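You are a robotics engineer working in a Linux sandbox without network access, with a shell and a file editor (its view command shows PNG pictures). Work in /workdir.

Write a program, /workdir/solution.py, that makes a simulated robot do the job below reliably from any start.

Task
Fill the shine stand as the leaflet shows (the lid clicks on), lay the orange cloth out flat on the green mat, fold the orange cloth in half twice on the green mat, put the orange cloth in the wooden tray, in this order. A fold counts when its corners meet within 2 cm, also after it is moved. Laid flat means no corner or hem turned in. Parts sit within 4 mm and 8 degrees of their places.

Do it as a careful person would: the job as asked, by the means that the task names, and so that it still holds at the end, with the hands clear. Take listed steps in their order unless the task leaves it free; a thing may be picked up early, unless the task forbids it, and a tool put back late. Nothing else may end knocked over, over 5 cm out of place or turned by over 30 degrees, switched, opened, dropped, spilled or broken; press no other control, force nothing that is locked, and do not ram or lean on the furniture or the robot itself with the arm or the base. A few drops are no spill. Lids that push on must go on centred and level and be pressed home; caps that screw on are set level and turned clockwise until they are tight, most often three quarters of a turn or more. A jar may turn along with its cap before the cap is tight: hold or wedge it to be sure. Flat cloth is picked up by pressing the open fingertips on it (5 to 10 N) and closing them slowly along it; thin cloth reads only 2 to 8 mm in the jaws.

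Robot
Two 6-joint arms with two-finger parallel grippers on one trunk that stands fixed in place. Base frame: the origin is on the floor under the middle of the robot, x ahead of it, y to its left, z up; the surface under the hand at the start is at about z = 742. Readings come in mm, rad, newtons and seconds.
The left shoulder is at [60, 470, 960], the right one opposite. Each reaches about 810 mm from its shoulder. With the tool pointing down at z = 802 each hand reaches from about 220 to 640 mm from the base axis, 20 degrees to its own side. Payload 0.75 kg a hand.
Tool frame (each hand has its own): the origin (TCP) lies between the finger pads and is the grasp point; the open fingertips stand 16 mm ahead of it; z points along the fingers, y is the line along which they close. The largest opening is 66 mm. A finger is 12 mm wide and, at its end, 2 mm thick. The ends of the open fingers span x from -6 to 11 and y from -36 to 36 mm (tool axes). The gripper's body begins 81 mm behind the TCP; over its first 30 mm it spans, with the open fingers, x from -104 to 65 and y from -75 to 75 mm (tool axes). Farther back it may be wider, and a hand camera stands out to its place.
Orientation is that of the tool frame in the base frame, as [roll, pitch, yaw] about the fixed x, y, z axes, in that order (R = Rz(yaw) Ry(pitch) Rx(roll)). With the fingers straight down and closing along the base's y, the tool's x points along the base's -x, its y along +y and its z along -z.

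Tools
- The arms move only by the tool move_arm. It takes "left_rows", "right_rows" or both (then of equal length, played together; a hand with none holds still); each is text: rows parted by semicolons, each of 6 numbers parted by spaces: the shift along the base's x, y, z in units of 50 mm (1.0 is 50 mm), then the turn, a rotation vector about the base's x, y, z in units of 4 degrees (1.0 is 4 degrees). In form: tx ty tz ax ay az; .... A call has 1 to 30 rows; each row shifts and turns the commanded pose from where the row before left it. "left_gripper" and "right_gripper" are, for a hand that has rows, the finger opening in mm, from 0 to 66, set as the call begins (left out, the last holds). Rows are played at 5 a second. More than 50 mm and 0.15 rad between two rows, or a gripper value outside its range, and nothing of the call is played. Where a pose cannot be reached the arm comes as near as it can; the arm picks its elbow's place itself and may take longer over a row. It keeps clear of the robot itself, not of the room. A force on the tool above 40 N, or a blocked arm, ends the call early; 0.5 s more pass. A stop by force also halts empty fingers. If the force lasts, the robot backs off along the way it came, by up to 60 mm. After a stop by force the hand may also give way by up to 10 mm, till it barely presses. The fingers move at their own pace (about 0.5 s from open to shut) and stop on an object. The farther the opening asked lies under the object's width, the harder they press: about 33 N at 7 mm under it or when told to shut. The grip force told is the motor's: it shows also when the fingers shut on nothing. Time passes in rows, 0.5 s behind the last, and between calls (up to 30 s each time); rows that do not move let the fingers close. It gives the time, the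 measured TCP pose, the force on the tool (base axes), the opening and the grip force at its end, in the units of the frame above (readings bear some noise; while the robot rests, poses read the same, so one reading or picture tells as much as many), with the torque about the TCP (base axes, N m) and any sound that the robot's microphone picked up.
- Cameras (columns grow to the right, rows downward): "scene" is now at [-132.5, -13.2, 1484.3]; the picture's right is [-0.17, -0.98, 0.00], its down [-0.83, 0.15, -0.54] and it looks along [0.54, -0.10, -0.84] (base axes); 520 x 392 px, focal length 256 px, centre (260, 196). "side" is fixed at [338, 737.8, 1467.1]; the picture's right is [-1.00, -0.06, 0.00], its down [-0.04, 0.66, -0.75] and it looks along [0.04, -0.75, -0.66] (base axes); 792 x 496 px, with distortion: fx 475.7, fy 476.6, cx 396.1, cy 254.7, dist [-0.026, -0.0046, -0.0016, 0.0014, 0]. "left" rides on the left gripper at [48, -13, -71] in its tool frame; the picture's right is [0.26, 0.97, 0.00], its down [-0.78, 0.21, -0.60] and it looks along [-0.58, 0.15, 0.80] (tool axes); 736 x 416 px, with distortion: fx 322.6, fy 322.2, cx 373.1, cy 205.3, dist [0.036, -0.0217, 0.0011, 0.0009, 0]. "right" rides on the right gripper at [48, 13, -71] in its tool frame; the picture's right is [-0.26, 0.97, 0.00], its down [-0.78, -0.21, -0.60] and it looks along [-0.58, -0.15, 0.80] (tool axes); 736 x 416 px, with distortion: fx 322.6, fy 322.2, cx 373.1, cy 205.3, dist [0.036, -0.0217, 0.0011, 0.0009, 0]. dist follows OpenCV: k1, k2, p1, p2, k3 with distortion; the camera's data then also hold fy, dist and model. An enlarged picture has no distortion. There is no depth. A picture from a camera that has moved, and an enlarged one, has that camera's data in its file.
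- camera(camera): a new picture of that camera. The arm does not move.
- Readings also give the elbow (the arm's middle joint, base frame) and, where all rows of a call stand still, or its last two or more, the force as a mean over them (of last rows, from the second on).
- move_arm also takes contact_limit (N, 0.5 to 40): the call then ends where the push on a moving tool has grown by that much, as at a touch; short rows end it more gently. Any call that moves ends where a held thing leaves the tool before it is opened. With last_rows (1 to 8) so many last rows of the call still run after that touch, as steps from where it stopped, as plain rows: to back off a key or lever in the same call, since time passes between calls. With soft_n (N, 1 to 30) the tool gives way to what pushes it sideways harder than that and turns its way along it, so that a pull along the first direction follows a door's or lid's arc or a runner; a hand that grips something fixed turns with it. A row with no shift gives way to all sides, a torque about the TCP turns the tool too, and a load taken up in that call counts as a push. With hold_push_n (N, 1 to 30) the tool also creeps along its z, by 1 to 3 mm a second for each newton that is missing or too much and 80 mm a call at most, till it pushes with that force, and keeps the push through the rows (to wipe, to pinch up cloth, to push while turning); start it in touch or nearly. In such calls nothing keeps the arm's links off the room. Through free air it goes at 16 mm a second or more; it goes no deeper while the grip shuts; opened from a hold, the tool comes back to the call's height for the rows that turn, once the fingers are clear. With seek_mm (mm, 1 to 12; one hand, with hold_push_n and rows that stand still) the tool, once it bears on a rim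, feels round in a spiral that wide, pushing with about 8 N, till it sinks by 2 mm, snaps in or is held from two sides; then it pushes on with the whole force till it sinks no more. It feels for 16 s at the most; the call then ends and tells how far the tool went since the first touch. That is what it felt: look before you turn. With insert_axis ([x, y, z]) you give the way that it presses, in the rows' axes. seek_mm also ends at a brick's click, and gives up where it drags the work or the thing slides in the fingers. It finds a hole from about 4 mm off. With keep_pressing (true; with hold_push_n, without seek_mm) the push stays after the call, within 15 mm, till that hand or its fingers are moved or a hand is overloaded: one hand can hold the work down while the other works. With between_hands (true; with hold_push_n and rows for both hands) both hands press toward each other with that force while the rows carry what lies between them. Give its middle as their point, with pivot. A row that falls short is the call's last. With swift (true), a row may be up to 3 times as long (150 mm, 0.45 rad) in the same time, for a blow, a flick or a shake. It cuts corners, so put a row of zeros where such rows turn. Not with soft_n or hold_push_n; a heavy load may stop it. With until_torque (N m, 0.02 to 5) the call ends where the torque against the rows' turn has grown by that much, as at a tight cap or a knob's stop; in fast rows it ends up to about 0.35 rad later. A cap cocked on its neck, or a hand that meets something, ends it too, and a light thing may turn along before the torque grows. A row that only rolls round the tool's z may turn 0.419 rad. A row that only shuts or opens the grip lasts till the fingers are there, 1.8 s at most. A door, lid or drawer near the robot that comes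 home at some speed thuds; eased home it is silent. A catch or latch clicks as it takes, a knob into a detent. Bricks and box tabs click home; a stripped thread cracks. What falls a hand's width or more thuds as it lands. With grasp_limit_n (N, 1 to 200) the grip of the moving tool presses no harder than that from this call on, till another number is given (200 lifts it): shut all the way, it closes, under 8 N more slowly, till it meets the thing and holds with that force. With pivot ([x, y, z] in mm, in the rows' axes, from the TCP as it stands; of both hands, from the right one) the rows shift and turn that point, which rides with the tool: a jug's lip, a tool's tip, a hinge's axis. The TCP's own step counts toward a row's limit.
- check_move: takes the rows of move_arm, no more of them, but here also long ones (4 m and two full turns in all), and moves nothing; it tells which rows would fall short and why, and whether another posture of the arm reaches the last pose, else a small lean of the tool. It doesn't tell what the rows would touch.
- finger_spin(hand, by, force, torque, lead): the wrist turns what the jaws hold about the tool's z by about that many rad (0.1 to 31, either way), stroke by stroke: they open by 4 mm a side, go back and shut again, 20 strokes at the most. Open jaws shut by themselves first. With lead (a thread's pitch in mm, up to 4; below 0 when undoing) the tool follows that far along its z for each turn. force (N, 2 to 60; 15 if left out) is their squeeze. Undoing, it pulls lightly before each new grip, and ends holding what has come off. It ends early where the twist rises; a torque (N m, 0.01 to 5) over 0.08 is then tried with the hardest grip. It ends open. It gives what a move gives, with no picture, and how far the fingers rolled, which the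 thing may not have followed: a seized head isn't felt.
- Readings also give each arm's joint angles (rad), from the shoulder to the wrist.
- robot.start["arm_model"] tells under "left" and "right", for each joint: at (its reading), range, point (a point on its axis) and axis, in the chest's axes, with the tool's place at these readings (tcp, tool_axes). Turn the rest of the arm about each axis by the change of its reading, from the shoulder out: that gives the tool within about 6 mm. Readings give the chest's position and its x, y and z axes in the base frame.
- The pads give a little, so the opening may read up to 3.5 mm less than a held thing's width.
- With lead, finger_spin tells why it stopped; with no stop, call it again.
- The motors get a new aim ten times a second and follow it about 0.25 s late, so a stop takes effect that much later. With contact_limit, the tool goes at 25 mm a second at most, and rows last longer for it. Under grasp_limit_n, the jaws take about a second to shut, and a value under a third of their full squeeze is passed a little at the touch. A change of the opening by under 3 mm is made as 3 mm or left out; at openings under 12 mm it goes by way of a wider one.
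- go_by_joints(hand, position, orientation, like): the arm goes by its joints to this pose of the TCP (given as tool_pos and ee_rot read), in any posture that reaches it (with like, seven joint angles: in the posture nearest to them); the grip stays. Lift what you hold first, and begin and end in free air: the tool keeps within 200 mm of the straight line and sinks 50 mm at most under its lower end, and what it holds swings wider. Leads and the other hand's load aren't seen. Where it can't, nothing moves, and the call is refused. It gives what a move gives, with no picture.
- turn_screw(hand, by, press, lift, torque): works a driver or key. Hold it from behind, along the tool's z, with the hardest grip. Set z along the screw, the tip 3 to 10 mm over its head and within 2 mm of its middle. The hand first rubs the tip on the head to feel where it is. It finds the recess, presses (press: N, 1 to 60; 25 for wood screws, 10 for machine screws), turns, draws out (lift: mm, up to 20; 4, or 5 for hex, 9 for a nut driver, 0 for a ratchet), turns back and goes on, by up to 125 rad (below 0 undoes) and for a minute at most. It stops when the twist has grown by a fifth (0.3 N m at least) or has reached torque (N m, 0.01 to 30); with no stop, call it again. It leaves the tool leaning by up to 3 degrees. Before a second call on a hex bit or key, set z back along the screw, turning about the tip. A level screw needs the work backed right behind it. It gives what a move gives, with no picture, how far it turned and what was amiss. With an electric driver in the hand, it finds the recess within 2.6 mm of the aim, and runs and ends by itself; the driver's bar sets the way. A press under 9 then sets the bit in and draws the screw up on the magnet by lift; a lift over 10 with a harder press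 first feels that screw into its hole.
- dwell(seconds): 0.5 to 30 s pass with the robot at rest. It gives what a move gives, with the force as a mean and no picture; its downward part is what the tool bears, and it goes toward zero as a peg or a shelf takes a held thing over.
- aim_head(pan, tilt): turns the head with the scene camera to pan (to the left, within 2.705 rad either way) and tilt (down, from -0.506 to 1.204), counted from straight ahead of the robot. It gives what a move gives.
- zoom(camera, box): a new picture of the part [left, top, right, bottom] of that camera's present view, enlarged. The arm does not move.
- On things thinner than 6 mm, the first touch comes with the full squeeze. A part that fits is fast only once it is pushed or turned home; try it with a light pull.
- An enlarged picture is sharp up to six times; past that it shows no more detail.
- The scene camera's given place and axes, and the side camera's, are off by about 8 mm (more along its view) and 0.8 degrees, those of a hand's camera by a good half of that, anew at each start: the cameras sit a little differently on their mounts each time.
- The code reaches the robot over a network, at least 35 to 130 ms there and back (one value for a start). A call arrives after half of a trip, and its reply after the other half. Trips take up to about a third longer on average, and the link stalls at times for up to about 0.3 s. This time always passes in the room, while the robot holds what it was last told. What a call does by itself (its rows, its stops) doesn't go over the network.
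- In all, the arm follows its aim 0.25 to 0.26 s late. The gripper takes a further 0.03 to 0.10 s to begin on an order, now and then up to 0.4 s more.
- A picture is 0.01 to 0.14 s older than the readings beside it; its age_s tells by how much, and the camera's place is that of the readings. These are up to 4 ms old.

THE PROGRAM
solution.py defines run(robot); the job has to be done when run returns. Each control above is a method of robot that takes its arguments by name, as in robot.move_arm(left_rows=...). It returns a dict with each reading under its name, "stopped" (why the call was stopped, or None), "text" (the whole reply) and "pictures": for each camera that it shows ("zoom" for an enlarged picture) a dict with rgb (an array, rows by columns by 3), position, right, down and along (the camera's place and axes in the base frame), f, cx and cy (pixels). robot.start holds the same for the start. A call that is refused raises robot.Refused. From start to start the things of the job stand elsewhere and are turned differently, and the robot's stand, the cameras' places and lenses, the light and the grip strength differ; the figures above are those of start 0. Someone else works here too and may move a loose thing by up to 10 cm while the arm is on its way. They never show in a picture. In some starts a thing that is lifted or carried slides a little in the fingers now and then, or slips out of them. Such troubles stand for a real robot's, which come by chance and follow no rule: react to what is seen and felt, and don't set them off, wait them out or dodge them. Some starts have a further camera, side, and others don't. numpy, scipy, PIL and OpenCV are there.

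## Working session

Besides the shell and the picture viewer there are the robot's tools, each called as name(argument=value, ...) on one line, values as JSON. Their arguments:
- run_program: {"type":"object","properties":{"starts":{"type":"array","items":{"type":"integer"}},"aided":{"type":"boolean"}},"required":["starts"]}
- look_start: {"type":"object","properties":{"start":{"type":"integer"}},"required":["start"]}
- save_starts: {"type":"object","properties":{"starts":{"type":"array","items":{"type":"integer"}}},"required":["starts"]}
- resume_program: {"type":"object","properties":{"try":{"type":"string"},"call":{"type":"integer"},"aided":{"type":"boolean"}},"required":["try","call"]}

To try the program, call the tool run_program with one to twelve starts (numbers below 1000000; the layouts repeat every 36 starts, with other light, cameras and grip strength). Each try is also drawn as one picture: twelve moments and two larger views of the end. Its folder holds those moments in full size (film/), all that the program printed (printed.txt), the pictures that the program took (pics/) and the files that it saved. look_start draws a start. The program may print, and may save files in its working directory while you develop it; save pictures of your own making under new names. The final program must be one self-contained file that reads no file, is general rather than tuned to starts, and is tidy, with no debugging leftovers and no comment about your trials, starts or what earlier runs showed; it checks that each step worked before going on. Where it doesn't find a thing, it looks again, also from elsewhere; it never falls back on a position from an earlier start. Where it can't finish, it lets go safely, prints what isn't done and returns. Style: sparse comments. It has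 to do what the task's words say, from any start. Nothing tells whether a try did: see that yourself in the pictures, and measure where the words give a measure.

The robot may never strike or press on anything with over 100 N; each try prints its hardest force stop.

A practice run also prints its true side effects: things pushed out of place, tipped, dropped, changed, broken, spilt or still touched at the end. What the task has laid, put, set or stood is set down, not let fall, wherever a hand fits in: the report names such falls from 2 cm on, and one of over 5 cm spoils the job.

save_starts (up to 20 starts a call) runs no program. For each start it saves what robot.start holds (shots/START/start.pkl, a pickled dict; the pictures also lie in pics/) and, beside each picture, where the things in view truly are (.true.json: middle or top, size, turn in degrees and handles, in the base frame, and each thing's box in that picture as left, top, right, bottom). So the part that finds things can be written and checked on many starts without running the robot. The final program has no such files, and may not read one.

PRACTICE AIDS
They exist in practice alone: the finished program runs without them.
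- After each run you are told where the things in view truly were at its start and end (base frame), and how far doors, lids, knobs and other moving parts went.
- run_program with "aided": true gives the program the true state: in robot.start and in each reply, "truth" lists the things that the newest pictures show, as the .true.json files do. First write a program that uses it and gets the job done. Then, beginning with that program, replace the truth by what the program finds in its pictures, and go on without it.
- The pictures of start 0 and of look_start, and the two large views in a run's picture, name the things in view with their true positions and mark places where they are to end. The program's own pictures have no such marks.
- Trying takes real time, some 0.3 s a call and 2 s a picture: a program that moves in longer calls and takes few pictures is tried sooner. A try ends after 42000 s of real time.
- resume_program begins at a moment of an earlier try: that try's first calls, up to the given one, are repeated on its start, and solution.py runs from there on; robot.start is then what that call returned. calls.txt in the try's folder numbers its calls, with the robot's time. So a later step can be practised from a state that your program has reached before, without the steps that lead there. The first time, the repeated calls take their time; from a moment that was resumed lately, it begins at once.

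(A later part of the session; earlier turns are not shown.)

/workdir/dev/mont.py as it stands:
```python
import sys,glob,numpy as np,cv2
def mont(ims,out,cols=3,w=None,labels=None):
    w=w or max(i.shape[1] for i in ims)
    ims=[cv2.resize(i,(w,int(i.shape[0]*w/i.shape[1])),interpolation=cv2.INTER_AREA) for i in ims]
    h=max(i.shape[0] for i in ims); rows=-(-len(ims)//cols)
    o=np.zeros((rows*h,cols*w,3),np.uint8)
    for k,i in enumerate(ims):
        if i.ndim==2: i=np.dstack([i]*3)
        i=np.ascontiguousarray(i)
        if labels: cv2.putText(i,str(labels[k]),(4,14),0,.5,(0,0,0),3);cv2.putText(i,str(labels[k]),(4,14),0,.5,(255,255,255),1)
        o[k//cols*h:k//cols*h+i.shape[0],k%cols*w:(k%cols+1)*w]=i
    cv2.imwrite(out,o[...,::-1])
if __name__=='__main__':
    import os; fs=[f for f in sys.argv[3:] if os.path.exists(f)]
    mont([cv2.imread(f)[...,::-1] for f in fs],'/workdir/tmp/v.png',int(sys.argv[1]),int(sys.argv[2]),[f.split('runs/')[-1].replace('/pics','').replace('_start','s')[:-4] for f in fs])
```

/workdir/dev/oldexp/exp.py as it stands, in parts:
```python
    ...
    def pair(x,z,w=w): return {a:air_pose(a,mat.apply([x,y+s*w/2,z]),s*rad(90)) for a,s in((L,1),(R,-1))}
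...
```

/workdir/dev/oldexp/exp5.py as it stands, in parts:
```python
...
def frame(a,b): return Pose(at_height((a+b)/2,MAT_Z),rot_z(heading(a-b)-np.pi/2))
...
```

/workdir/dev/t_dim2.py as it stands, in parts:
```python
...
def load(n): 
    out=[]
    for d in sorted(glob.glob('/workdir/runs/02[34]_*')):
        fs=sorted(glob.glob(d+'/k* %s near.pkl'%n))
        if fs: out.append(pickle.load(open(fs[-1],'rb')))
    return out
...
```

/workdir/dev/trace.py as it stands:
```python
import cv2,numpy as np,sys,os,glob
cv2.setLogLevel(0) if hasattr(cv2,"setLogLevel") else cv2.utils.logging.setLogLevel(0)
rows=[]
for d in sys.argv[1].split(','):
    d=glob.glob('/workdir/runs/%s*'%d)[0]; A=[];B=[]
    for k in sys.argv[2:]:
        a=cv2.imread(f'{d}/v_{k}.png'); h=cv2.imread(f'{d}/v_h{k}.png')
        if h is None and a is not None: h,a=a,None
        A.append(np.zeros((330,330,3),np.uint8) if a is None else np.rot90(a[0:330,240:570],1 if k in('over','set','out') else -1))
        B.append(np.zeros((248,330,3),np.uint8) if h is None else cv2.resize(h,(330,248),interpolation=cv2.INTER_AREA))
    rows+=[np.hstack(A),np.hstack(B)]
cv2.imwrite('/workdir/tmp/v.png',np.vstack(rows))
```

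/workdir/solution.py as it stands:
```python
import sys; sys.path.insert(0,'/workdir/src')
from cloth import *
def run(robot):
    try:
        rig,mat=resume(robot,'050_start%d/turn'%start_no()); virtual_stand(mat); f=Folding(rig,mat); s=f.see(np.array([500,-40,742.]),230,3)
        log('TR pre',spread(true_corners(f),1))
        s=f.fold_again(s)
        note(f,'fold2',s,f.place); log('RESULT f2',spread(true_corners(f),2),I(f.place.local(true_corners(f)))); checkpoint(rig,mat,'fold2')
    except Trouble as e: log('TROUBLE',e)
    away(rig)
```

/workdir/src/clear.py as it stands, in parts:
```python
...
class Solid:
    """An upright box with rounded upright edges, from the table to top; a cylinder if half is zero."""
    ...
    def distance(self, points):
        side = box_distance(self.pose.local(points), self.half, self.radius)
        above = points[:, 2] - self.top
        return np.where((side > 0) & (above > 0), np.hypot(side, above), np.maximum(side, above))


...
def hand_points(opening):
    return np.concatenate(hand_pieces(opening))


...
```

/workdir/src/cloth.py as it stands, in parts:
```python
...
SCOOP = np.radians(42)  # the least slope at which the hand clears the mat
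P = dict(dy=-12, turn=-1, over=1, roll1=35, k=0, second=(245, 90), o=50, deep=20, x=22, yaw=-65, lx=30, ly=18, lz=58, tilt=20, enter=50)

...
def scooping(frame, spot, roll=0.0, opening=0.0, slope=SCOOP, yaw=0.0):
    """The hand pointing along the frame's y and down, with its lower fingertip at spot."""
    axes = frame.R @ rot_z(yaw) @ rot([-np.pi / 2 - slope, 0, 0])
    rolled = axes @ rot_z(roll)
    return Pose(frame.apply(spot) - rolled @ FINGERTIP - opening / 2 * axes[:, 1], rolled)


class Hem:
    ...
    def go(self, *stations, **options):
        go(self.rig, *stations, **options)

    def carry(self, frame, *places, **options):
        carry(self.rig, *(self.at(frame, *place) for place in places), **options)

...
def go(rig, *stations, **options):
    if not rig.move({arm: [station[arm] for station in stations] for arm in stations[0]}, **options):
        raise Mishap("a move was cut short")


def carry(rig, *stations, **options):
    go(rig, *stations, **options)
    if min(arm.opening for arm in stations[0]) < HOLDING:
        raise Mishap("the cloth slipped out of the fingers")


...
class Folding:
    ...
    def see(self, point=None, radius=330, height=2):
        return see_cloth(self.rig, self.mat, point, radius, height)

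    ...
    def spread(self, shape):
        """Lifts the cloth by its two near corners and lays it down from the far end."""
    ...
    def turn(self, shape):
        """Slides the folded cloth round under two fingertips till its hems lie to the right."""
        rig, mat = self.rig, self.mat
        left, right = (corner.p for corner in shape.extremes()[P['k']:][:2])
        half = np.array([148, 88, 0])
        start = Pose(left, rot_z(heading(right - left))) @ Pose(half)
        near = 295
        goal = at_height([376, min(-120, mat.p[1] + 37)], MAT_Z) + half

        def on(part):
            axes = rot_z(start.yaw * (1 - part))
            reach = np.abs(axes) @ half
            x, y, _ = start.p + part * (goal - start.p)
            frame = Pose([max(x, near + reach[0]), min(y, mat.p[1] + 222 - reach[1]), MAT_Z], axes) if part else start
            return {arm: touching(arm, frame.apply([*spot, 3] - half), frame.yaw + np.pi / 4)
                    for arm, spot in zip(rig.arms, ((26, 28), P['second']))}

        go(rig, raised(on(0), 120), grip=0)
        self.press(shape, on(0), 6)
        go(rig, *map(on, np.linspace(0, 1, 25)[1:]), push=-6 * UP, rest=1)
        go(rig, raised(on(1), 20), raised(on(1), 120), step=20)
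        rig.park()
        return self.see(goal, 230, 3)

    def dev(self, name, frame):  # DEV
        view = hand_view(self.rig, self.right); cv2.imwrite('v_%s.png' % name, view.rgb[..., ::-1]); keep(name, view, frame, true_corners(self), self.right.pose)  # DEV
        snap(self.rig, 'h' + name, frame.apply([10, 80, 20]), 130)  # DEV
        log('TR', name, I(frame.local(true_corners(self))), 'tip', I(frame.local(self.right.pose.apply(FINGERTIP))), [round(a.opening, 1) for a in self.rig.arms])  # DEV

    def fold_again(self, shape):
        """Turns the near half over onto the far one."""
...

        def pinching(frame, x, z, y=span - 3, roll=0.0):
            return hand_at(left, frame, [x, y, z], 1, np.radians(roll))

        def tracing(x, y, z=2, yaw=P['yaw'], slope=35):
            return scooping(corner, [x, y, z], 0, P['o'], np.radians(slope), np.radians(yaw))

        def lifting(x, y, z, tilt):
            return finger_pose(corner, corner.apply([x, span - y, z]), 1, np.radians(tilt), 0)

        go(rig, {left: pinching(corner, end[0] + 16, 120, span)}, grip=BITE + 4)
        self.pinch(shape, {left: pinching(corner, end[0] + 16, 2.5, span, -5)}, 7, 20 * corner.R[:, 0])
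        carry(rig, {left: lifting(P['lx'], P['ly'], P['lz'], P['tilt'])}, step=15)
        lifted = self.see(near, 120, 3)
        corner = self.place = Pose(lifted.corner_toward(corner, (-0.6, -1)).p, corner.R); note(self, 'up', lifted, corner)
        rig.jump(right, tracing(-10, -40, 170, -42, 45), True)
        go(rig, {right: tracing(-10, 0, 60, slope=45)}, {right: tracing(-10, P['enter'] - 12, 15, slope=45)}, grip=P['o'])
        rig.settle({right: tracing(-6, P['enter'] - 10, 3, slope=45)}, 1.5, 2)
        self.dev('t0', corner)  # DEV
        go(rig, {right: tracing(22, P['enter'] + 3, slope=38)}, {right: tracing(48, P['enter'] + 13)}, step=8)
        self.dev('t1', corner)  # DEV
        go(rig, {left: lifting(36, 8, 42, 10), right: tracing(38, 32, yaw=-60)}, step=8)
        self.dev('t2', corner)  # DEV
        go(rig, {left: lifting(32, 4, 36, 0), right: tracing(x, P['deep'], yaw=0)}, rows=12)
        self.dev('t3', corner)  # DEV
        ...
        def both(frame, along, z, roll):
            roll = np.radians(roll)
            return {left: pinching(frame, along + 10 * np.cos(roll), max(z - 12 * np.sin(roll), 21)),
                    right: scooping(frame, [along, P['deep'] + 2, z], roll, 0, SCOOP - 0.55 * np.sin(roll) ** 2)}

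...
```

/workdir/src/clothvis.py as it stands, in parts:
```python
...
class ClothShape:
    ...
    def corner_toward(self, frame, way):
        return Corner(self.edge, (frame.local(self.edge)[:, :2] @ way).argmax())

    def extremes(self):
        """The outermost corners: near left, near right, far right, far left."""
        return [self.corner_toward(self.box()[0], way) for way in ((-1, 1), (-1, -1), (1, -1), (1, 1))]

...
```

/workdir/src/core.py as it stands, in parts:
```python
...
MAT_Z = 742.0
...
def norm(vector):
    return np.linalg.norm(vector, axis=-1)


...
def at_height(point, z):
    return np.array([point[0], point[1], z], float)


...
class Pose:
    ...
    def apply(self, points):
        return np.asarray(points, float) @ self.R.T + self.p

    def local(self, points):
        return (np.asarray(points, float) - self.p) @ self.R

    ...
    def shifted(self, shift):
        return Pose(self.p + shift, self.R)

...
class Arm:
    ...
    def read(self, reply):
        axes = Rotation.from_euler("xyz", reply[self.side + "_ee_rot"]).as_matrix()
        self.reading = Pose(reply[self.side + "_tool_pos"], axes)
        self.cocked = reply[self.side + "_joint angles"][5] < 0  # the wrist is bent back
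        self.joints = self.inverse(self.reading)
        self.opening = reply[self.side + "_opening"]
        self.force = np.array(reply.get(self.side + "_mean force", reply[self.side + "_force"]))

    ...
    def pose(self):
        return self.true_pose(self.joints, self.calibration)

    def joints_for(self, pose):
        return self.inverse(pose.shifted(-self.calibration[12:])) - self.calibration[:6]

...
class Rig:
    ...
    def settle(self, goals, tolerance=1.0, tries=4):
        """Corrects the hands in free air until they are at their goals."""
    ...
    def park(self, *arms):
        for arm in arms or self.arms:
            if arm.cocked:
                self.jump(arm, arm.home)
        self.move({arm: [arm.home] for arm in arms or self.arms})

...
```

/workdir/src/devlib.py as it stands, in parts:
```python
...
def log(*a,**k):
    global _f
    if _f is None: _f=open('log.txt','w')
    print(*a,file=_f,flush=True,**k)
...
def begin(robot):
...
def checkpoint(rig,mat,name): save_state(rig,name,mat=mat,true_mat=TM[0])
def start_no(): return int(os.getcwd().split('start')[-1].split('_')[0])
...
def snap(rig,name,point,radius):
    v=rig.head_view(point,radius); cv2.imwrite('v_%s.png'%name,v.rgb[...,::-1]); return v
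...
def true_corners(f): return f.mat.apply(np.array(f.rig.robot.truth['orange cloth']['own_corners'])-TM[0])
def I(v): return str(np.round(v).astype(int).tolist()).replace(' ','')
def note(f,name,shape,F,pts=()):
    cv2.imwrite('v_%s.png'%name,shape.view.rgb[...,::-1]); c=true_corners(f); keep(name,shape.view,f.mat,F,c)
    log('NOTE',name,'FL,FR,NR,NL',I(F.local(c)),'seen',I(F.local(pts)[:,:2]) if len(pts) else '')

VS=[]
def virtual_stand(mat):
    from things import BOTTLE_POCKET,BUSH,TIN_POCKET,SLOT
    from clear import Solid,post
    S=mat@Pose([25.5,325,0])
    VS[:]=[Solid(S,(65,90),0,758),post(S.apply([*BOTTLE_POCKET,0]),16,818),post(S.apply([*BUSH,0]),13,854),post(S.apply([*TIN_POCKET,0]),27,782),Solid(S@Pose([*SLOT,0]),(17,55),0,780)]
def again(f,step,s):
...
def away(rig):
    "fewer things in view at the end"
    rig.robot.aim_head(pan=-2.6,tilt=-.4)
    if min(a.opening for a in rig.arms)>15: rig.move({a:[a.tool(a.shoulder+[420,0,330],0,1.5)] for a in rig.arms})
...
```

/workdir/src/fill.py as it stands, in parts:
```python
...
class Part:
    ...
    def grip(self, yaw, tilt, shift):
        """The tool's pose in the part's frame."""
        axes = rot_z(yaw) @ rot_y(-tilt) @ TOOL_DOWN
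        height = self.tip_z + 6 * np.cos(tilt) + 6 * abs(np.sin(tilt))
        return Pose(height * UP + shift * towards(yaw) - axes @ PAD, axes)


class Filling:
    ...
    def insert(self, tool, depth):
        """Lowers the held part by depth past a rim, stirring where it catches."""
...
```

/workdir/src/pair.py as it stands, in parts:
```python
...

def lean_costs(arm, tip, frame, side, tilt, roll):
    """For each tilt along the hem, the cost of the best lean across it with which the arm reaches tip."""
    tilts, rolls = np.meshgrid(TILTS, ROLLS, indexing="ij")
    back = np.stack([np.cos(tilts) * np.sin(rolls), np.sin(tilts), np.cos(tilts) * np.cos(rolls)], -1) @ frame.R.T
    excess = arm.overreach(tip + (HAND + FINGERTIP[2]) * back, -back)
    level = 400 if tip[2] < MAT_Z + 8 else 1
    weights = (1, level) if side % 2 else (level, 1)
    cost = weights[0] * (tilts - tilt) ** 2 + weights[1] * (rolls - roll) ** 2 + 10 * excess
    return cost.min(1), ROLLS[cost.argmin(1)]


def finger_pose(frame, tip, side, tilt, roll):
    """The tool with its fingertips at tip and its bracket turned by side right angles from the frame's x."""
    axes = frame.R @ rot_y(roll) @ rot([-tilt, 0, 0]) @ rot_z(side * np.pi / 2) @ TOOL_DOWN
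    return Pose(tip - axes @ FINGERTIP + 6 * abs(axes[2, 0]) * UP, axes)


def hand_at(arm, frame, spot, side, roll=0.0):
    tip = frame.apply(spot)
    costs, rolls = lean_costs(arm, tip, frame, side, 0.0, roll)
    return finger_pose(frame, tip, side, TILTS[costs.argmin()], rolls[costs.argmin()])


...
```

View /workdir/tmp/v.png

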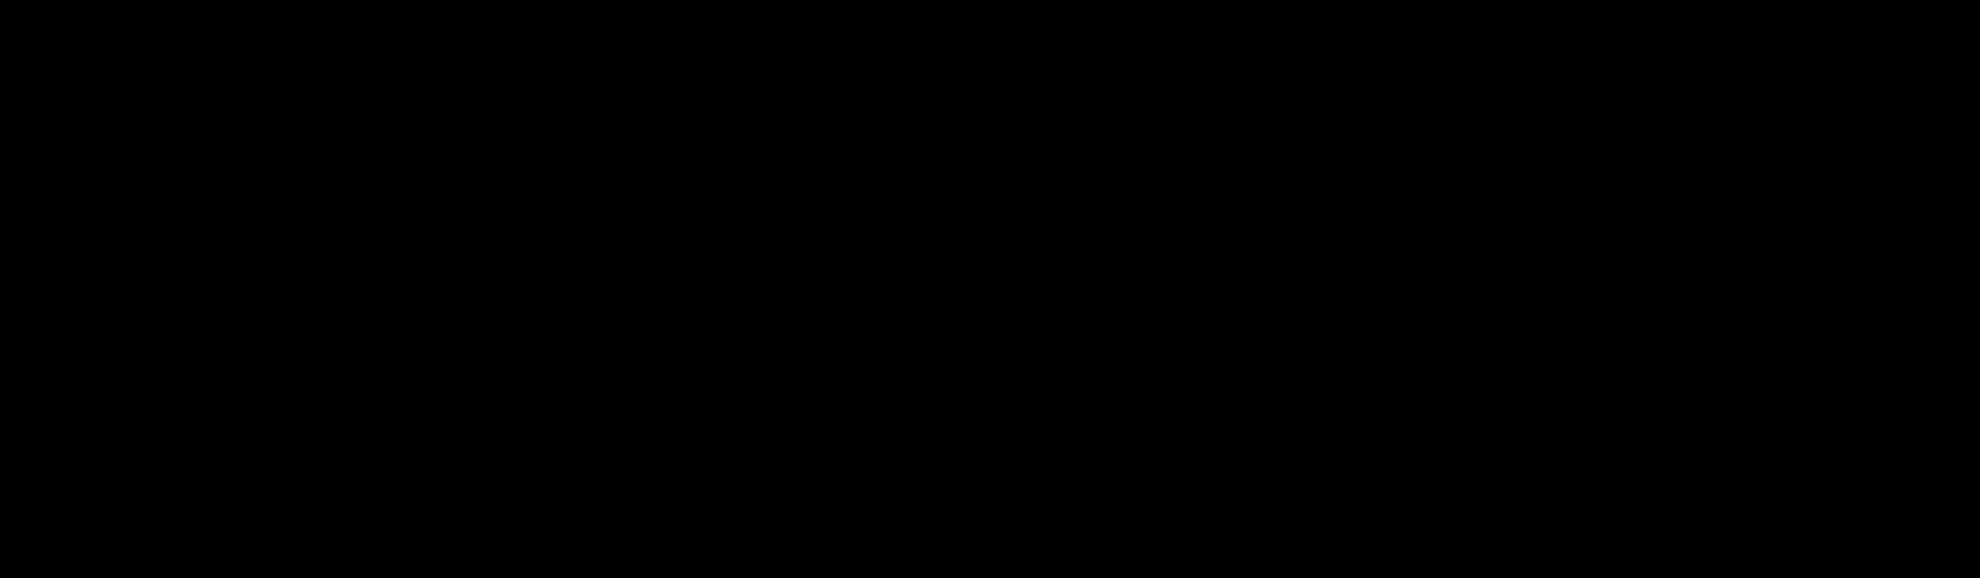

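```bash
cd /workdir && cat > dev/dry.py <<'E'
"kinematic dry run of Folding steps"
import sys,pickle; sys.path.insert(0,'/workdir/src')
import cloth,devlib
from cloth import *
from scipy.spatial import cKDTree
np.set_printoptions(precision=2)
B=Solid(Pose([-120,0,0]),(300,700),0,870)
class Poly(ClothShape):
    def __init__(s,pts):
        p=np.array([at_height(q,MAT_Z) for q in pts]+[at_height(pts[0],MAT_Z)]); run=np.r_[0,np.cumsum(norm(np.diff(p,axis=0)))]
        s.edge=np.stack([np.interp(np.arange(0,run[-1]),run,c) for c in p.T],-1); s.centre=s.edge.mean(0); s.corners=s.extremes()
    def still_in(s,*a): return True
def setup(path='047_start2/turn',verbose=False):
    rig,ex=pickle.load(open('/workdir/runs/%s.pkl'%path,'rb')); mat=ex['mat']; virtual_stand(mat); n=[0]
    def play(self,paths,grip=None,**k):
        n[0]+=1; out=[]; line=[f for f in __import__('inspect').stack() if f.frame.f_locals.get('self').__class__.__name__=='Folding'][-1].lineno
        for a,ps in paths.items():
            if grip is not None: a.opening=max(3,grip[a] if isinstance(grip,dict) else grip)
            q=np.array([a.joints_for(p) for p in [a.aim]+ps]); m=np.minimum(q-a.limits[:,0],a.limits[:,1]-q).min(0)
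            span=max(norm(p.p-p.R[:,2]*HAND-a.shoulder-a.calibration[12:]) for p in ps)
            if m.min()<.12 or verbose: out.append('%s j%d margin %.2f'%(a.side,m.argmin()+1,m.min()))
            if np.abs(q[:,4]).min()<.25: out.append('%s singular %.2f'%(a.side,np.abs(q[:,4]).min()))
            if np.abs(np.diff(q,axis=0)).max()>.3: out.append('%s step %.2f'%(a.side,np.abs(np.diff(q,axis=0)).max()))
            if span>592: out.append('%s span %.0f'%(a.side,span))
        c=[]
        for i in range(len(ps)):
            l,r=[(paths[a][i] if a in paths else a.aim).apply(hand_points(a.opening)) for a in self.arms]; b=np.r_[l,r]
            c.append([cKDTree(l).query(r,distance_upper_bound=99)[0].min(),B.distance(b).min(),min(S.distance(b).min() for S in VS),b[:,2].min()-MAT_Z])
        for name,v,lim in zip(('gap','body','stand','low'),np.min(c,0),(15,5,20,-3)):
            if v<lim or verbose: out.append('%s %.0f'%(name,v))
        if out: print('line',line,*out,sep='  ')
        for a,ps in paths.items(): a.aim=ps[-1]; a.joints=a.joints_for(ps[-1])
        return True
    def jump(self,a,pose,cocked=False): a.cocked=cocked; a.aim=pose; a.joints=a.joints_for(pose); return play(self,{a:[pose]})
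    Rig.play=play; Rig.jump=jump; Rig.head_view=lambda *a:None
    for k in ('note','snap','st','log','sidesnap'): setattr(cloth,k,lambda *a,**k:None)
    Folding.dev=lambda *a,**k:None
    return Folding(rig,mat)
def rect(x,y,w,h): return Poly([(x,y),(x+w,y),(x+w,y+h),(x,y+h)])
if __name__=='__main__':
    for path,y in (('047_start2/turn',-120),('047_start12/turn',-163)):
        print(path); f=setup(path); seq=iter([rect(355,y+20,300,160),rect(430,y+15,150,175),None]); f.see=lambda *a:next(seq)
        f.fold_again(rect(376,y,305,175))
E
python3 - <<'E'
s=open('/workdir/src/cloth.py').read()
s=s.replace("tracing(-10, -40, 170, -42, 45), True)","tracing(-10, -20, 110, -42, 25), True)").replace("{right: tracing(-10, 0, 60, slope=45)}, {right: tracing(-10, P['enter'] - 12, 15, slope=45)}, grip=P['o'])","{right: tracing(-12, 0, 40, slope=38)}, {right: tracing(-12, P['enter'] - 12, 15, slope=42)}, grip=P['o'], step=15)")
open('/workdir/src/cloth.py','w').write(s)
E
python3 dev/dry.py; grep -n "" src/cloth.py | sed -n '195,245p' | cut -c1-110
```

```text
047_start2/turn
line  204  body 5
line  205  body 4
line  207  gap 10
line  209  gap 9
line  225  body -14
line  227  body -10
line  231  stand -5
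line  234  stand -5
line  235  left j2 margin 0.08  stand -12
line  236  left j2 margin 0.08  stand -10
line  237  stand 9
047_start12/turn
line  198  left step 0.30
line  204  body 5
line  205  body 4
line  207  gap 10
line  209  gap 9
line  225  body -14
line  227  body -10
line  231  left j2 margin 0.12  stand 10
line  234  left j2 margin 0.12  stand 10
line  235  left j2 margin 0.05  stand -11
line  236  left j2 margin 0.05  stand -8
line  237  stand 4
195:        def lifting(x, y, z, tilt):
196:            return finger_pose(corner, corner.apply([x, span - y, z]), 1, np.radians(tilt), 0)
197:
198:        go(rig, {left: pinching(corner, end[0] + 16, 120, span)}, grip=BITE + 4)
199:        self.pinch(shape, {left: pinching(corner, end[0] + 16, 2.5, span, -5)}, 7, 20 * corner.R[:, 0])
200:        carry(rig, {left: lifting(P['lx'], P['ly'], P['lz'], P['tilt'])}, step=15)
201:        lifted = self.see(near, 120, 3)
202:        corner = self.place = Pose(lifted.corner_toward(corner, (-0.6, -1)).p, corner.R); note(self, 'up',
203:        rig.jump(right, tracing(-10, -20, 110, -42, 25), True)
204:        go(rig, {right: tracing(-12, 0, 40, slope=38)}, {right: tracing(-12, P['enter'] - 12, 15, slope=42
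205:        rig.settle({right: tracing(-6, P['enter'] - 10, 3, slope=45)}, 1.5, 2)
206:        self.dev('t0', corner)  # DEV
207:        go(rig, {right: tracing(22, P['enter'] + 3, slope=38)}, {right: tracing(48, P['enter'] + 13)}, ste
208:        self.dev('t1', corner)  # DEV
209:        go(rig, {left: lifting(36, 8, 42, 10), right: tracing(38, 32, yaw=-60)}, step=8)
210:        self.dev('t2', corner)  # DEV
211:        go(rig, {left: lifting(32, 4, 36, 0), right: tracing(x, P['deep'], yaw=0)}, rows=12)
212:        self.dev('t3', corner)  # DEV
213:        go(rig, {right: scooping(corner, [x, P['deep'], 4], 0, P['o'])})
214:        go(rig, {right: scooping(corner, [x, P['deep'], 6], 0, P['o'] / 2)}, rows=2, grip=0, grasp_limit_n
215:        self.dev('shut', corner)  # DEV
216:
217:        def both(frame, along, z, roll):
218:            roll = np.radians(roll)
219:            return {left: pinching(frame, along + 10 * np.cos(roll), max(z - 12 * np.sin(roll), 21)),
220:                    right: scooping(frame, [along, P['deep'] + 2, z], roll, 0, SCOOP - 0.55 * np.sin(roll)
221:
222:        middle = norm(far - near) / 2
223:        back = np.array([280 - near[0], 0, 0])
224:        corner, far = corner.shifted(back), far + back
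225:        carry(rig, both(corner, x, 16, 5), step=12)
226:        self.dev('tow', corner)  # DEV
227:        carry(rig, both(corner, x + 14, 40, 25), both(corner, x + 56, 88, 60), both(corner, middle, 142 - 
228:        laid = self.see(far, 120, 3)
229:        goal = Pose(laid.corner_toward(corner, (1, -1)).p, corner.R); note(self, 'apex', laid, goal)
230:        r = middle - x
231:        carry(rig, both(goal, -x - 0.55 * r, 0.78 * r, 115), both(goal, -x - 0.27 * r, 0.52 * r, 140),
232:              both(goal, -x - 0.09 * r, 0.27 * r, 158), both(goal, -x - 3, 16, 170), step=15)
233:        self.dev('over', goal)  # DEV
234:        go(rig, {left: left.aim}, grip=26)
235:        go(rig, {left: pinching(goal, -10, 19)}, {left: pinching(goal, 2, 13)}, {left: pinching(goal, 12, 
236:        go(rig, {left: pinching(goal, 12, 70)}, step=15)
237:        rig.park(left)
238:        rig.settle({right: scooping(goal, [-x, P['deep'] + 2, 8], 2.97)}, 1.0, 3)
239:        self.dev('set', goal); snap(rig, 'hset', goal.p, 100)  # DEV
240:        go(rig, {right: scooping(goal, [-x, P['deep'] + 2, 8], 2.97, 16)}, grip=16)
241:        go(rig, {right: scooping(goal, [-x + 5, -20, 8], 2.97, 16)}, step=6)
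242:        self.dev('out', goal)  # DEV
243:        go(rig, {right: scooping(goal, [-x, -50, 100], 2.97, 16)})
244:        rig.park()
245:        self.place = goal  # DEV
```

```bash
cd /workdir && python3 - <<'E'
s=open('/workdir/src/cloth.py').read()
s=s.replace("""        back = np.array([280 - near[0], 0, 0])
        corner, far = corner.shifted(back), far + back
""","""        back = np.array([290 - near[0], 0, 0])
        corner, far = Pose(near + back, corner.R), far + back
""").replace("lz=58, tilt=20","lz=54, tilt=24")
open('/workdir/src/cloth.py','w').write(s)
E
python3 dev/dry.py | head -12
```

```text
047_start2/turn
line  204  body 5
line  205  body 4
line  207  gap 11
line  209  gap 11
line  231  stand -5
line  234  stand -5
line  235  left j2 margin 0.08  stand -12
line  236  left j2 margin 0.08  stand -10
line  237  stand 9
047_start12/turn
line  198  left step 0.30
```

resume_program(try="050_start2", call=69, aided=true)

```text
start 2: the program ran to its end; ended at 180 s after 61 calls; force stops 0; side effects: none; picture: runs/053_start2/film.png
truly, at the start (base frame, mm): small wax tin middle [346.0, 220.0, 754.0], turned -91.0 degrees; white lotion bottle middle [277.0, 337.0, 775.0], turned 16.0 degrees; red shine brush middle [412.0, 205.0, 755.0], turned -93.0 degrees; dauber middle [405.0, 330.0, 797.0], turned -90.0 degrees; blue tin lid middle [487.0, 374.0, 745.0], turned 3.0 degrees; orange cloth middle [465.0, -57.0, 753.0], its own corners [[538.0, 55.0, 744.0], [622.0, -76.0, 743.0], [438.0, -206.0, 743.0], [276.0, 5.0, 743.0]], 52% lying open; green mat top [495.0, -100.0, 742.0], turned -90.0 degrees; wooden tray top [465.0, -450.0, 745.0], turned -90.0 degrees; steel shank middle [355.0, 450.0, 762.0], turned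 0.0 degrees; cork filler middle [460.0, 450.0, 762.0], turned 0.0 degrees
truly, at the end (base frame, mm): small wax tin middle [346.0, 220.0, 754.0], turned -91.0 degrees; white lotion bottle middle [277.0, 337.0, 775.0], turned 16.0 degrees; red shine brush middle [412.0, 205.0, 755.0], turned -93.0 degrees; dauber middle [405.0, 330.0, 797.0], turned -90.0 degrees; blue tin lid middle [487.0, 374.0, 745.0], turned 3.0 degrees; orange cloth middle [533.0, -74.0, 747.0], its own corners [[593.0, -172.0, 754.0], [599.0, -154.0, 743.0], [606.0, -155.0, 744.0], [590.0, -166.0, 751.0]], 27% lying open; green mat top [495.0, -100.0, 742.0], turned -90.0 degrees; wooden tray top [465.0, -450.0, 745.0], turned -90.0 degrees
```

```bash
cd /workdir && cat runs/053*/log.txt; python3 dev/trace.py 053 t0 t1 t2 t3 shut tow
```

```text
TR pre xy 10 3d 10 [[9, -1, 1], [8, 2, 2]]
still 1401 0
lift 12 l 1.2 -1.3 2.3 F0 0 -3 o7.9
NOTE up FL,FR,NR,NL [[2,-1,1],[301,-7,1],[309,-2,2],[9,3,3]] seen 
TEXT close 15 gap 52 body -2 stand 70
TEXT close 16 gap 49 body 1 stand 70
TEXT close 17 gap 49 body 1 stand 70
TR t0 [[1,0,1],[301,-7,1],[309,-2,2],[9,4,3]] tip [11,49,22] [7.9, 50.4]
TEXT close 20 gap 16 body 4 stand 70
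TR t1 [[3,13,2],[301,-7,1],[309,-3,2],[11,16,3]] tip [51,79,24] [7.9, 50.2]
TR t2 [[4,0,32],[290,-5,1],[298,-1,2],[4,9,31]] tip [53,40,25] [7.9, 50.4]
TR t3 [[-7,5,11],[287,-5,1],[295,-1,2],[-5,14,10]] tip [27,35,24] [7.9, 50.1]
TR shut [[-8,13,21],[284,-6,1],[292,-3,2],[-1,18,21]] tip [21,30,14] [7.9, 2.5]
TR tow [[-7,8,28],[290,-1,1],[297,2,2],[-2,13,28]] tip [21,24,19] [7.9, 2.5]
NOTE apex FL,FR,NR,NL [[-138,26,149],[-2,15,1],[6,18,2],[-133,27,141]] seen 
TEXT close 38 gap 999 body 200 stand -4
TR over [[5,17,34],[7,16,1],[15,16,2],[-5,14,26]] tip [-27,22,14] [7.8, 2.5]
TEXT close 41 gap 999 body 258 stand -4
TEXT close 42 gap 999 body 262 stand -12
TEXT close 43 gap 999 body 288 stand -11
TR set [[11,11,25],[12,13,1],[20,11,2],[0,12,22]] tip [-23,22,10] [25.8, 2.5]
TR out [[11,-35,26],[16,-26,1],[23,-27,2],[6,-30,19]] tip [-19,-15,10] [25.8, 15.3]
NOTE fold2 FL,FR,NR,NL [[10,-43,12],[16,-26,1],[23,-27,2],[7,-37,9]] seen 
RESULT f2 xy 21 3d 24 [[10,-43,12],[16,-26,1],[23,-27,2],[7,-37,9]]
state fold2 at call 59
```

View /workdir/tmp/v.png

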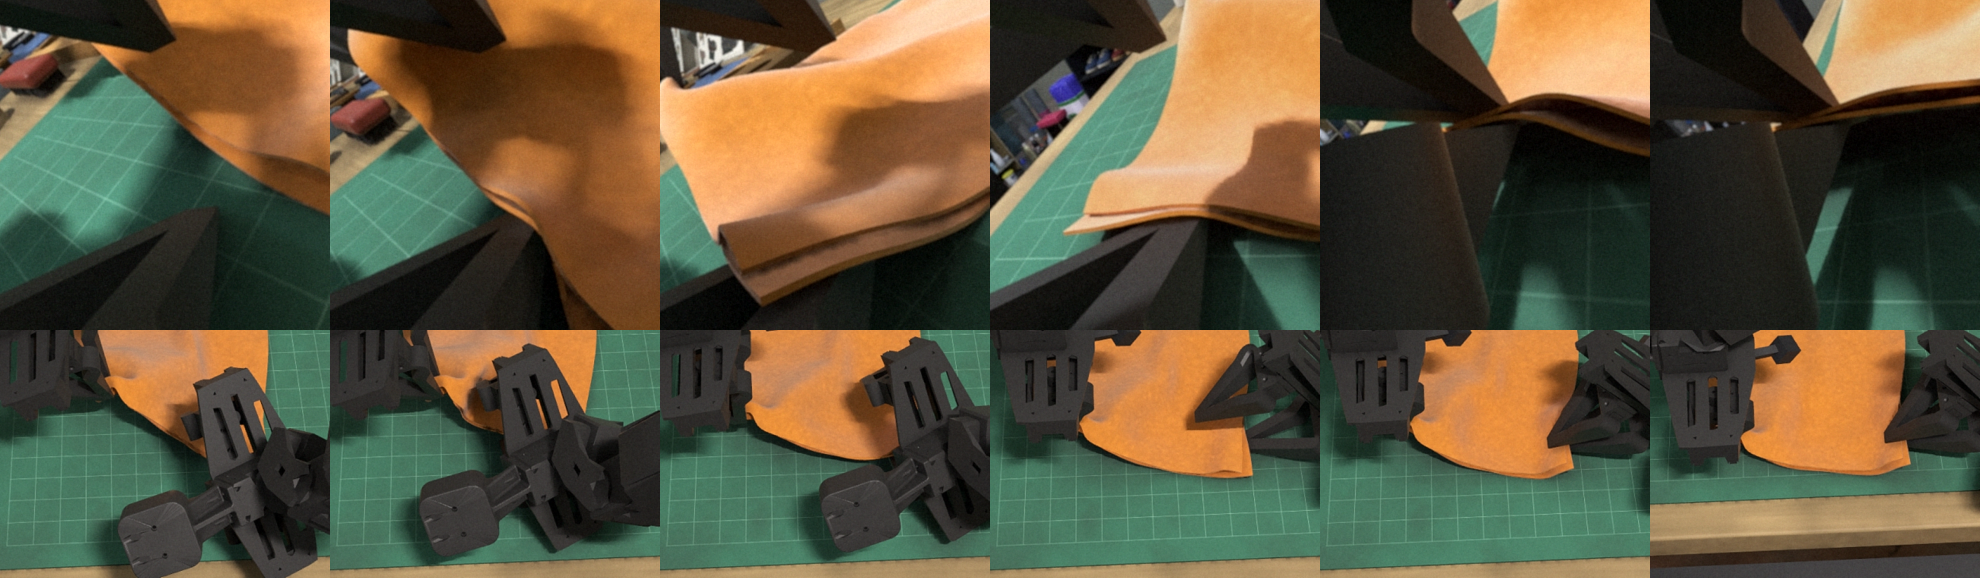

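```bash
cd /workdir && R=runs/053_start2; python3 dev/mont.py 4 480 $R/v_apex.png $R/v_hover.png $R/v_hset.png $R/v_fold2.png $R/v_shut.png $R/v_over.png $R/v_set.png $R/v_out.png; cp tmp/v.png tmp/w.png
```

```text
(no output)
```

View /workdir/tmp/w.png

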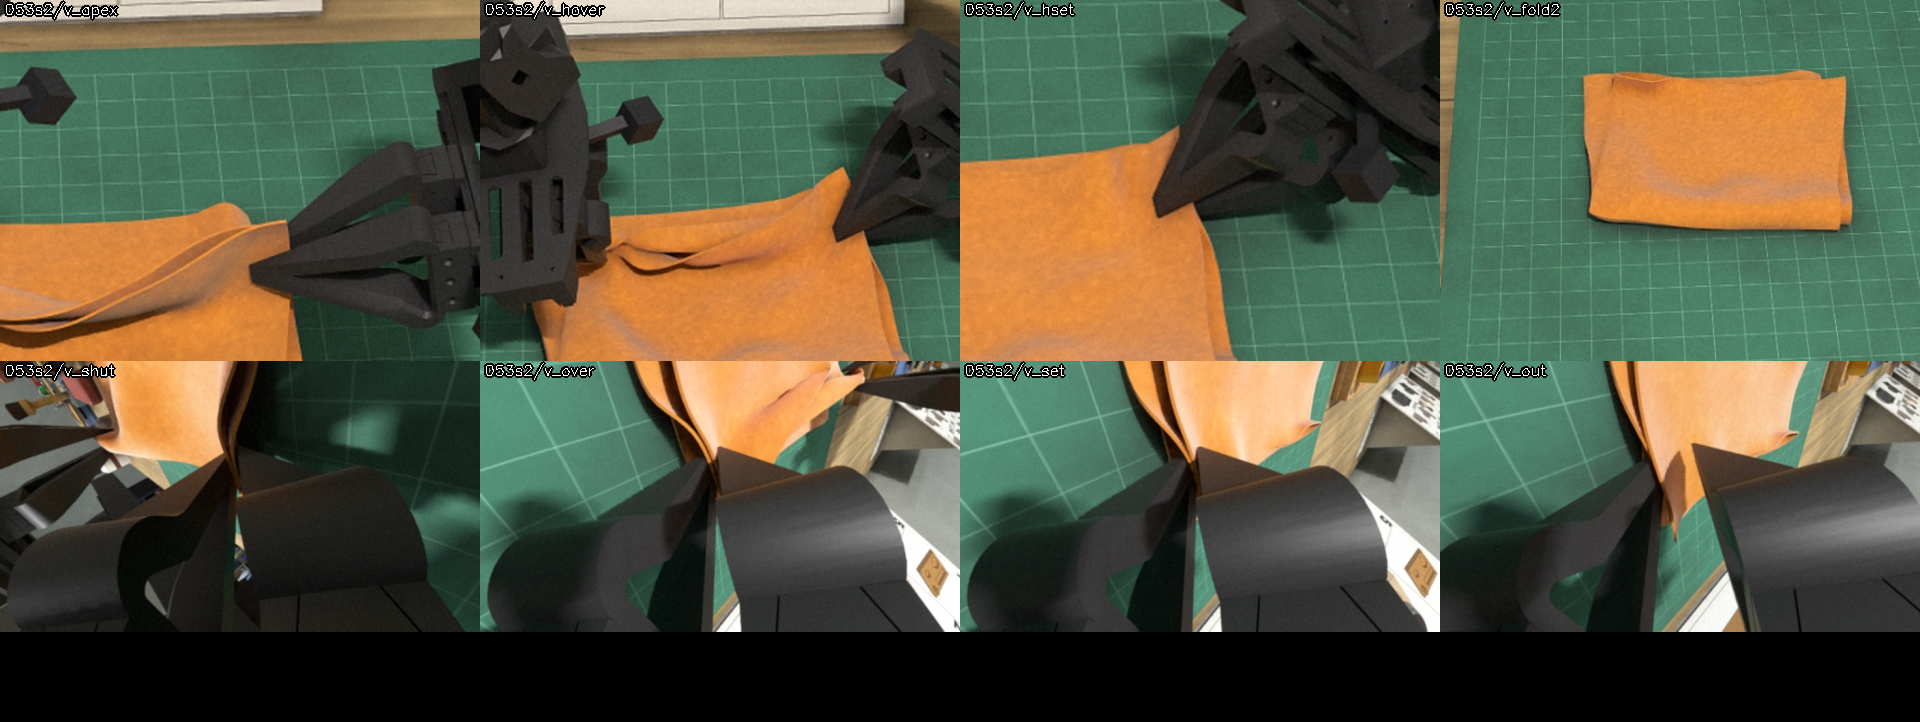

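```bash
cd /workdir && python3 - <<'E'
s=open('/workdir/src/cloth.py').read()
a=s.index("        def both(frame, along, z, roll):")
s=s[:a]+'''        def both(frame, x, z, roll):
            roll = np.radians(roll)
            return {left: pinching(frame, x + 6 * np.cos(roll), max(z - 10 * np.sin(roll), 21), span - 26),
                    right: scooping(frame, [x, 0, z], roll, 0, SCOOP - 0.55 * np.sin(roll) ** 2)}

        held = self.see(corner.p, 110, 21)
        ray = held.view.pose.p - at_height(held.corner_toward(corner, (-1, -1)).p, MAT_Z + 21)
        eye, ray = right.pose.local(held.view.pose.p), ray @ right.pose.R
        aside, _, deep = FINGERTIP - eye + ray * eye[1] / ray[1]
        log('TR held', I([aside, deep]), I(FINGERTIP - right.pose.local(true_corners(self))[[0, 3]])); note(self, 'held', held, corner)  # DEV
        start = Pose([P['tow'], near[1] + 12, MAT_Z], corner.R)
        carry(rig, both(start, 60, 35, 15), both(start, 25, 80, 35), both(start, 0, 120, 48), step=15)
        carry(rig, both(start, 30, 122, 62), step=15, rest=1)
        laid = self.see(start.apply([250, 0, 0]), 110, 3)
        goal = self.place = Pose(laid.corner_toward(corner, (1, -1)).p, corner.R); note(self, 'apex', laid, goal)
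        place = goal @ Pose([P['px'] - aside, deep + P['py'], 0])
        r = norm(far - near) / 2 - aside
        carry(rig, both(place, -r, r - 4, 90), both(place, -0.55 * r, 0.78 * r, 115), both(place, -0.27 * r, 0.52 * r, 140),
              both(place, -0.09 * r, 0.29 * r, 158), both(place, -3, 20, 170), step=15)
        self.dev('over', goal)  # DEV
        go(rig, {left: left.aim}, grip=26)
        go(rig, *({left: pinching(place, x, z, span - 26)} for x, z in ((10, 19), (22, 14), (32, 12))), step=8, free=False)
        go(rig, {left: pinching(place, 32, 70, span - 26)}, step=15)
        rig.park(left)
        rig.settle({right: scooping(place, [0, 0, 14], 2.97)}, 1.0, 3)
        self.dev('set', goal); snap(rig, 'hset', goal.p, 100)  # DEV
        go(rig, {right: scooping(place, [0, 0, 14], 2.97, 14)}, grip=14)
        go(rig, {right: scooping(place, [0, -45, 16], 2.97, 14)}, step=6)
        self.dev('out', goal)  # DEV
        go(rig, {right: scooping(place, [0, -70, 100], 2.97, 14)})
        rig.park()
        return self.see(goal.apply([-75, 85, 0]), 170, 6)
'''
s=s.replace("enter=50)","enter=50, tow=285, px=0, py=6)")
open('/workdir/src/cloth.py','w').write(s)
s=open('/workdir/dev/dry.py').read()
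s=s.replace("s.corners=s.extremes()","s.corners=s.extremes(); s.view=type('V',(),dict(pose=Pose([-132,-13,1484])))")
s=s.replace("rect(430,y+15,150,175),None","rect(348,y+33,300,160),rect(385,y-8,150,175),None").replace("'sidesnap'):","'sidesnap'):").replace("    Folding.dev=","    cloth.true_corners=lambda f:np.zeros((4,3))\n    Folding.dev=")
open('/workdir/dev/dry.py','w').write(s)
E
python3 dev/dry.py
cat > dev/full_cloth.py <<'E'
import sys; sys.path.insert(0,'/workdir/src')
from cloth import *
V={}
def run(robot):
    P.update(V.get(start_no(),{}))
    try:
        rig,mat=begin(robot); virtual_stand(mat); f=Folding(rig,mat); s=f.see()
        s=again(f,f.spread,s); note(f,'flat',s,mat); checkpoint(rig,mat,'flat')
        s=again(f,f.fold_once,s); note(f,'fold1',s,mat); log('RESULT f1',spread(true_corners(f),1)); checkpoint(rig,mat,'fold1')
        s=again(f,f.turn,s); note(f,'turn',s,mat); checkpoint(rig,mat,'turn')
        s=again(f,f.fold_again,s)
        note(f,'fold2',s,f.place); log('RESULT f2',spread(true_corners(f),2),I(f.place.local(true_corners(f)))); checkpoint(rig,mat,'fold2')
    except Trouble as e: log('TROUBLE',e)
    away(rig)
E
cp dev/full_cloth.py solution.py
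```

```text
047_start2/turn
line  204  body 5
line  205  body 4
line  207  gap 11
line  209  gap 11
line  238  left j2 margin 0.11  stand 3
line  239  left j2 margin 0.11  stand 3
047_start12/turn
line  198  left step 0.30
line  204  body 5
line  205  body 4
line  207  gap 11
line  209  gap 11
line  234  left j2 margin 0.11
line  237  left j2 margin 0.11
line  238  left j2 margin 0.09  stand 9
line  239  left j2 margin 0.09  stand 18
```

```bash
cd /workdir && python3 - <<'E'
s=open('/workdir/src/cloth.py').read()
s=s.replace("min(-120, mat.p[1] + 37)], MAT_Z)","0.8 * mat.p[1] - 70], MAT_Z)").replace("((26, 28), P['second'])","((26, 95), P['second'])").replace("tow=285","tow=262")
s=s.replace("both(start, 60, 35, 15), both(start, 25, 80, 35), both(start, 0, 120, 48)","both(start, 80, 38, 15), both(start, 35, 90, 35), both(start, 0, 135, 50)").replace("both(start, 30, 122, 62)","both(start, 30, 132, 64)")
open('/workdir/src/cloth.py','w').write(s)
s=open('/workdir/dev/dry.py').read()
s=s[:s.index("if __name__")]+'''if __name__=='__main__':
    for mx in (445,495,545):
      for my in (-100,-150,-200):
        print('MAT',mx,my); f=setup(); f.mat=Pose([mx,my,MAT_Z]); virtual_stand(f.mat); y=.8*my-70
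        seq=iter([None,rect(355,y+20,300,160),rect(348,y+33,300,160),rect(355,y-8,150,175),None]); f.see=lambda *a:next(seq)
        f.turn(rect(277,min(-60,my+50)-150,175,300))
        f.fold_again(rect(376,y,305,175))
'''
s=s.replace("m.min()<.12","m.min()<.07").replace("(15,5,20,-3)","(8,0,20,-3)").replace(".max()>.3:",".max()>.4:")
open('/workdir/dev/dry.py','w').write(s)
E
python3 dev/dry.py
```

```text
MAT 445 -100
line  238  stand 16
line  239  stand 19
MAT 445 -150
line  199  left j2 margin 0.03  left span 596
line  199  left j2 margin 0.03  left span 597
line  238  stand -8
line  239  stand -3
MAT 445 -200
line  169  left span 593
line  199  left j2 margin 0.03  left span 594  stand 14
line  199  left j2 margin 0.03  left span 595  stand 19
line  209  left span 592
line  211  left j2 margin -0.09  left span 618
line  228  left j2 margin -0.09  left span 609
line  234  stand 2
line  237  stand 2
line  238  left j2 margin 0.05  stand -13
line  239  left j2 margin 0.05  stand -10
MAT 495 -100
MAT 495 -150
line  199  left j2 margin 0.03  left span 596
line  199  left j2 margin 0.03  left span 597
line  238  stand 15
MAT 495 -200
line  169  left span 593
line  199  left j2 margin 0.03  left span 594
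line  199  left j2 margin 0.03  left span 595
line  209  left span 592
line  211  left j2 margin -0.09  left span 618
line  228  left j2 margin -0.09  left span 609
line  234  stand 12
line  237  stand 12
line  238  left j2 margin 0.05  stand -5
line  239  left j2 margin 0.05  stand -1
MAT 545 -100
MAT 545 -150
line  199  left j2 margin 0.03  left span 596
line  199  left j2 margin 0.03  left span 597
MAT 545 -200
line  169  left span 593
line  199  left j2 margin 0.03  left span 594
line  199  left j2 margin 0.03  left span 595
line  209  left span 592
line  211  left j2 margin -0.09  left span 618
line  228  left j2 margin -0.09  left span 609
line  238  left j2 margin 0.05
line  239  left j2 margin 0.05
```

```bash
cd /workdir && python3 - <<'E'
s=open('/workdir/src/pair.py').read()
s=s.replace("def hand_at(arm, frame, spot, side, roll=0.0):","def hand_at(arm, frame, spot, side, roll=0.0, tilt=0.0):").replace("lean_costs(arm, tip, frame, side, 0.0, roll)","lean_costs(arm, tip, frame, side, tilt, roll)")
open('/workdir/src/pair.py','w').write(s)
s=open('/workdir/src/cloth.py').read()
s=s.replace("0.8 * mat.p[1] - 70]","0.5 * mat.p[1] - 80]")
s=s.replace("""        def pinching(frame, x, z, y=span - 3, roll=0.0):
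            return hand_at(left, frame, [x, y, z], 1, np.radians(roll))
""","""        def pinching(frame, x, z, y=span - 3, roll=0.0, tilt=0.0):
            return hand_at(left, frame, [x, y, z], 1, np.radians(roll), np.radians(tilt))
""").replace("return finger_pose(corner, corner.apply([x, span - y, z]), 1, np.radians(tilt), 0)","return pinching(corner, x, z, span - y, 0, tilt)")
a=s.index("        start = Pose([P['tow']"); b=s.index("        goal = self.place = Pose(laid")
s=s[:a]+"""        start = Pose([min(self.mat.p[0] - 165, 360), near[1] + 12, MAT_Z], corner.R)
        carry(rig, both(corner, 10, 50, 15), both(start, -5, 135, 55), both(start, -20, P['tow'], 75), step=18)
        carry(rig, both(start, -22, 140, 80), step=15, rest=1)
        laid = self.see(start.apply([150, 0, 0]), 110, 3)
"""+s[b:]
s=s.replace("both(corner, 10, 50, 15)","both(corner @ Pose([0, 26, 0]), 10, 50, 15)").replace("tow=262","tow=185")
s=s.replace("max(z - 10 * np.sin(roll), 21), span - 26),","max(z - 10 * np.sin(roll), 21), span - 26, 0, -4 * roll),").replace("pinching(place, x, z, span - 26)","pinching(place, x, z, span - 26, 0, -12)").replace("pinching(place, 32, 70, span - 26)","pinching(place, 32, 70, span - 26, 0, -12)")
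open('/workdir/src/cloth.py','w').write(s)
s=open('/workdir/dev/dry.py').read()
s=s.replace("y=.8*my-70","y=.5*my-80").replace("rect(355,y-8,150,175)","rect(min(mx-165,360)+5,y-8,150,175)")
open('/workdir/dev/dry.py','w').write(s)
E
python3 dev/dry.py; grep -n "" src/cloth.py | sed -n '226,240p' | cut -c1-120
```

```text
MAT 445 -100
MAT 445 -150
MAT 445 -200
line  169  left span 593
line  199  left j2 margin 0.05  left span 594
line  199  left j2 margin 0.05  left span 595
MAT 495 -100
MAT 495 -150
MAT 495 -200
line  169  left span 593
line  199  left j2 margin 0.05  left span 594
line  199  left j2 margin 0.05  left span 595
line  238  stand 12
MAT 545 -100
MAT 545 -150
MAT 545 -200
line  169  left span 593
line  199  left j2 margin 0.05  left span 594
line  199  left j2 margin 0.05  left span 595
line  238  stand 17
226:        log('TR held', I([aside, deep]), I(FINGERTIP - right.pose.local(true_corners(self))[[0, 3]])); note(self, 'h
227:        start = Pose([min(self.mat.p[0] - 165, 360), near[1] + 12, MAT_Z], corner.R)
228:        carry(rig, both(corner @ Pose([0, 26, 0]), 10, 50, 15), both(start, -5, 135, 55), both(start, -20, P['tow'],
229:        carry(rig, both(start, -22, 140, 80), step=15, rest=1)
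230:        laid = self.see(start.apply([150, 0, 0]), 110, 3)
231:        goal = self.place = Pose(laid.corner_toward(corner, (1, -1)).p, corner.R); note(self, 'apex', laid, goal)
232:        place = goal @ Pose([P['px'] - aside, deep + P['py'], 0])
233:        r = norm(far - near) / 2 - aside
234:        carry(rig, both(place, -r, r - 4, 90), both(place, -0.55 * r, 0.78 * r, 115), both(place, -0.27 * r, 0.52 * 
235:              both(place, -0.09 * r, 0.29 * r, 158), both(place, -3, 20, 170), step=15)
236:        self.dev('over', goal)  # DEV
237:        go(rig, {left: left.aim}, grip=26)
238:        go(rig, *({left: pinching(place, x, z, span - 26, 0, -12)} for x, z in ((10, 19), (22, 14), (32, 12))), step
239:        go(rig, {left: pinching(place, 32, 70, span - 26, 0, -12)}, step=15)
240:        rig.park(left)
```

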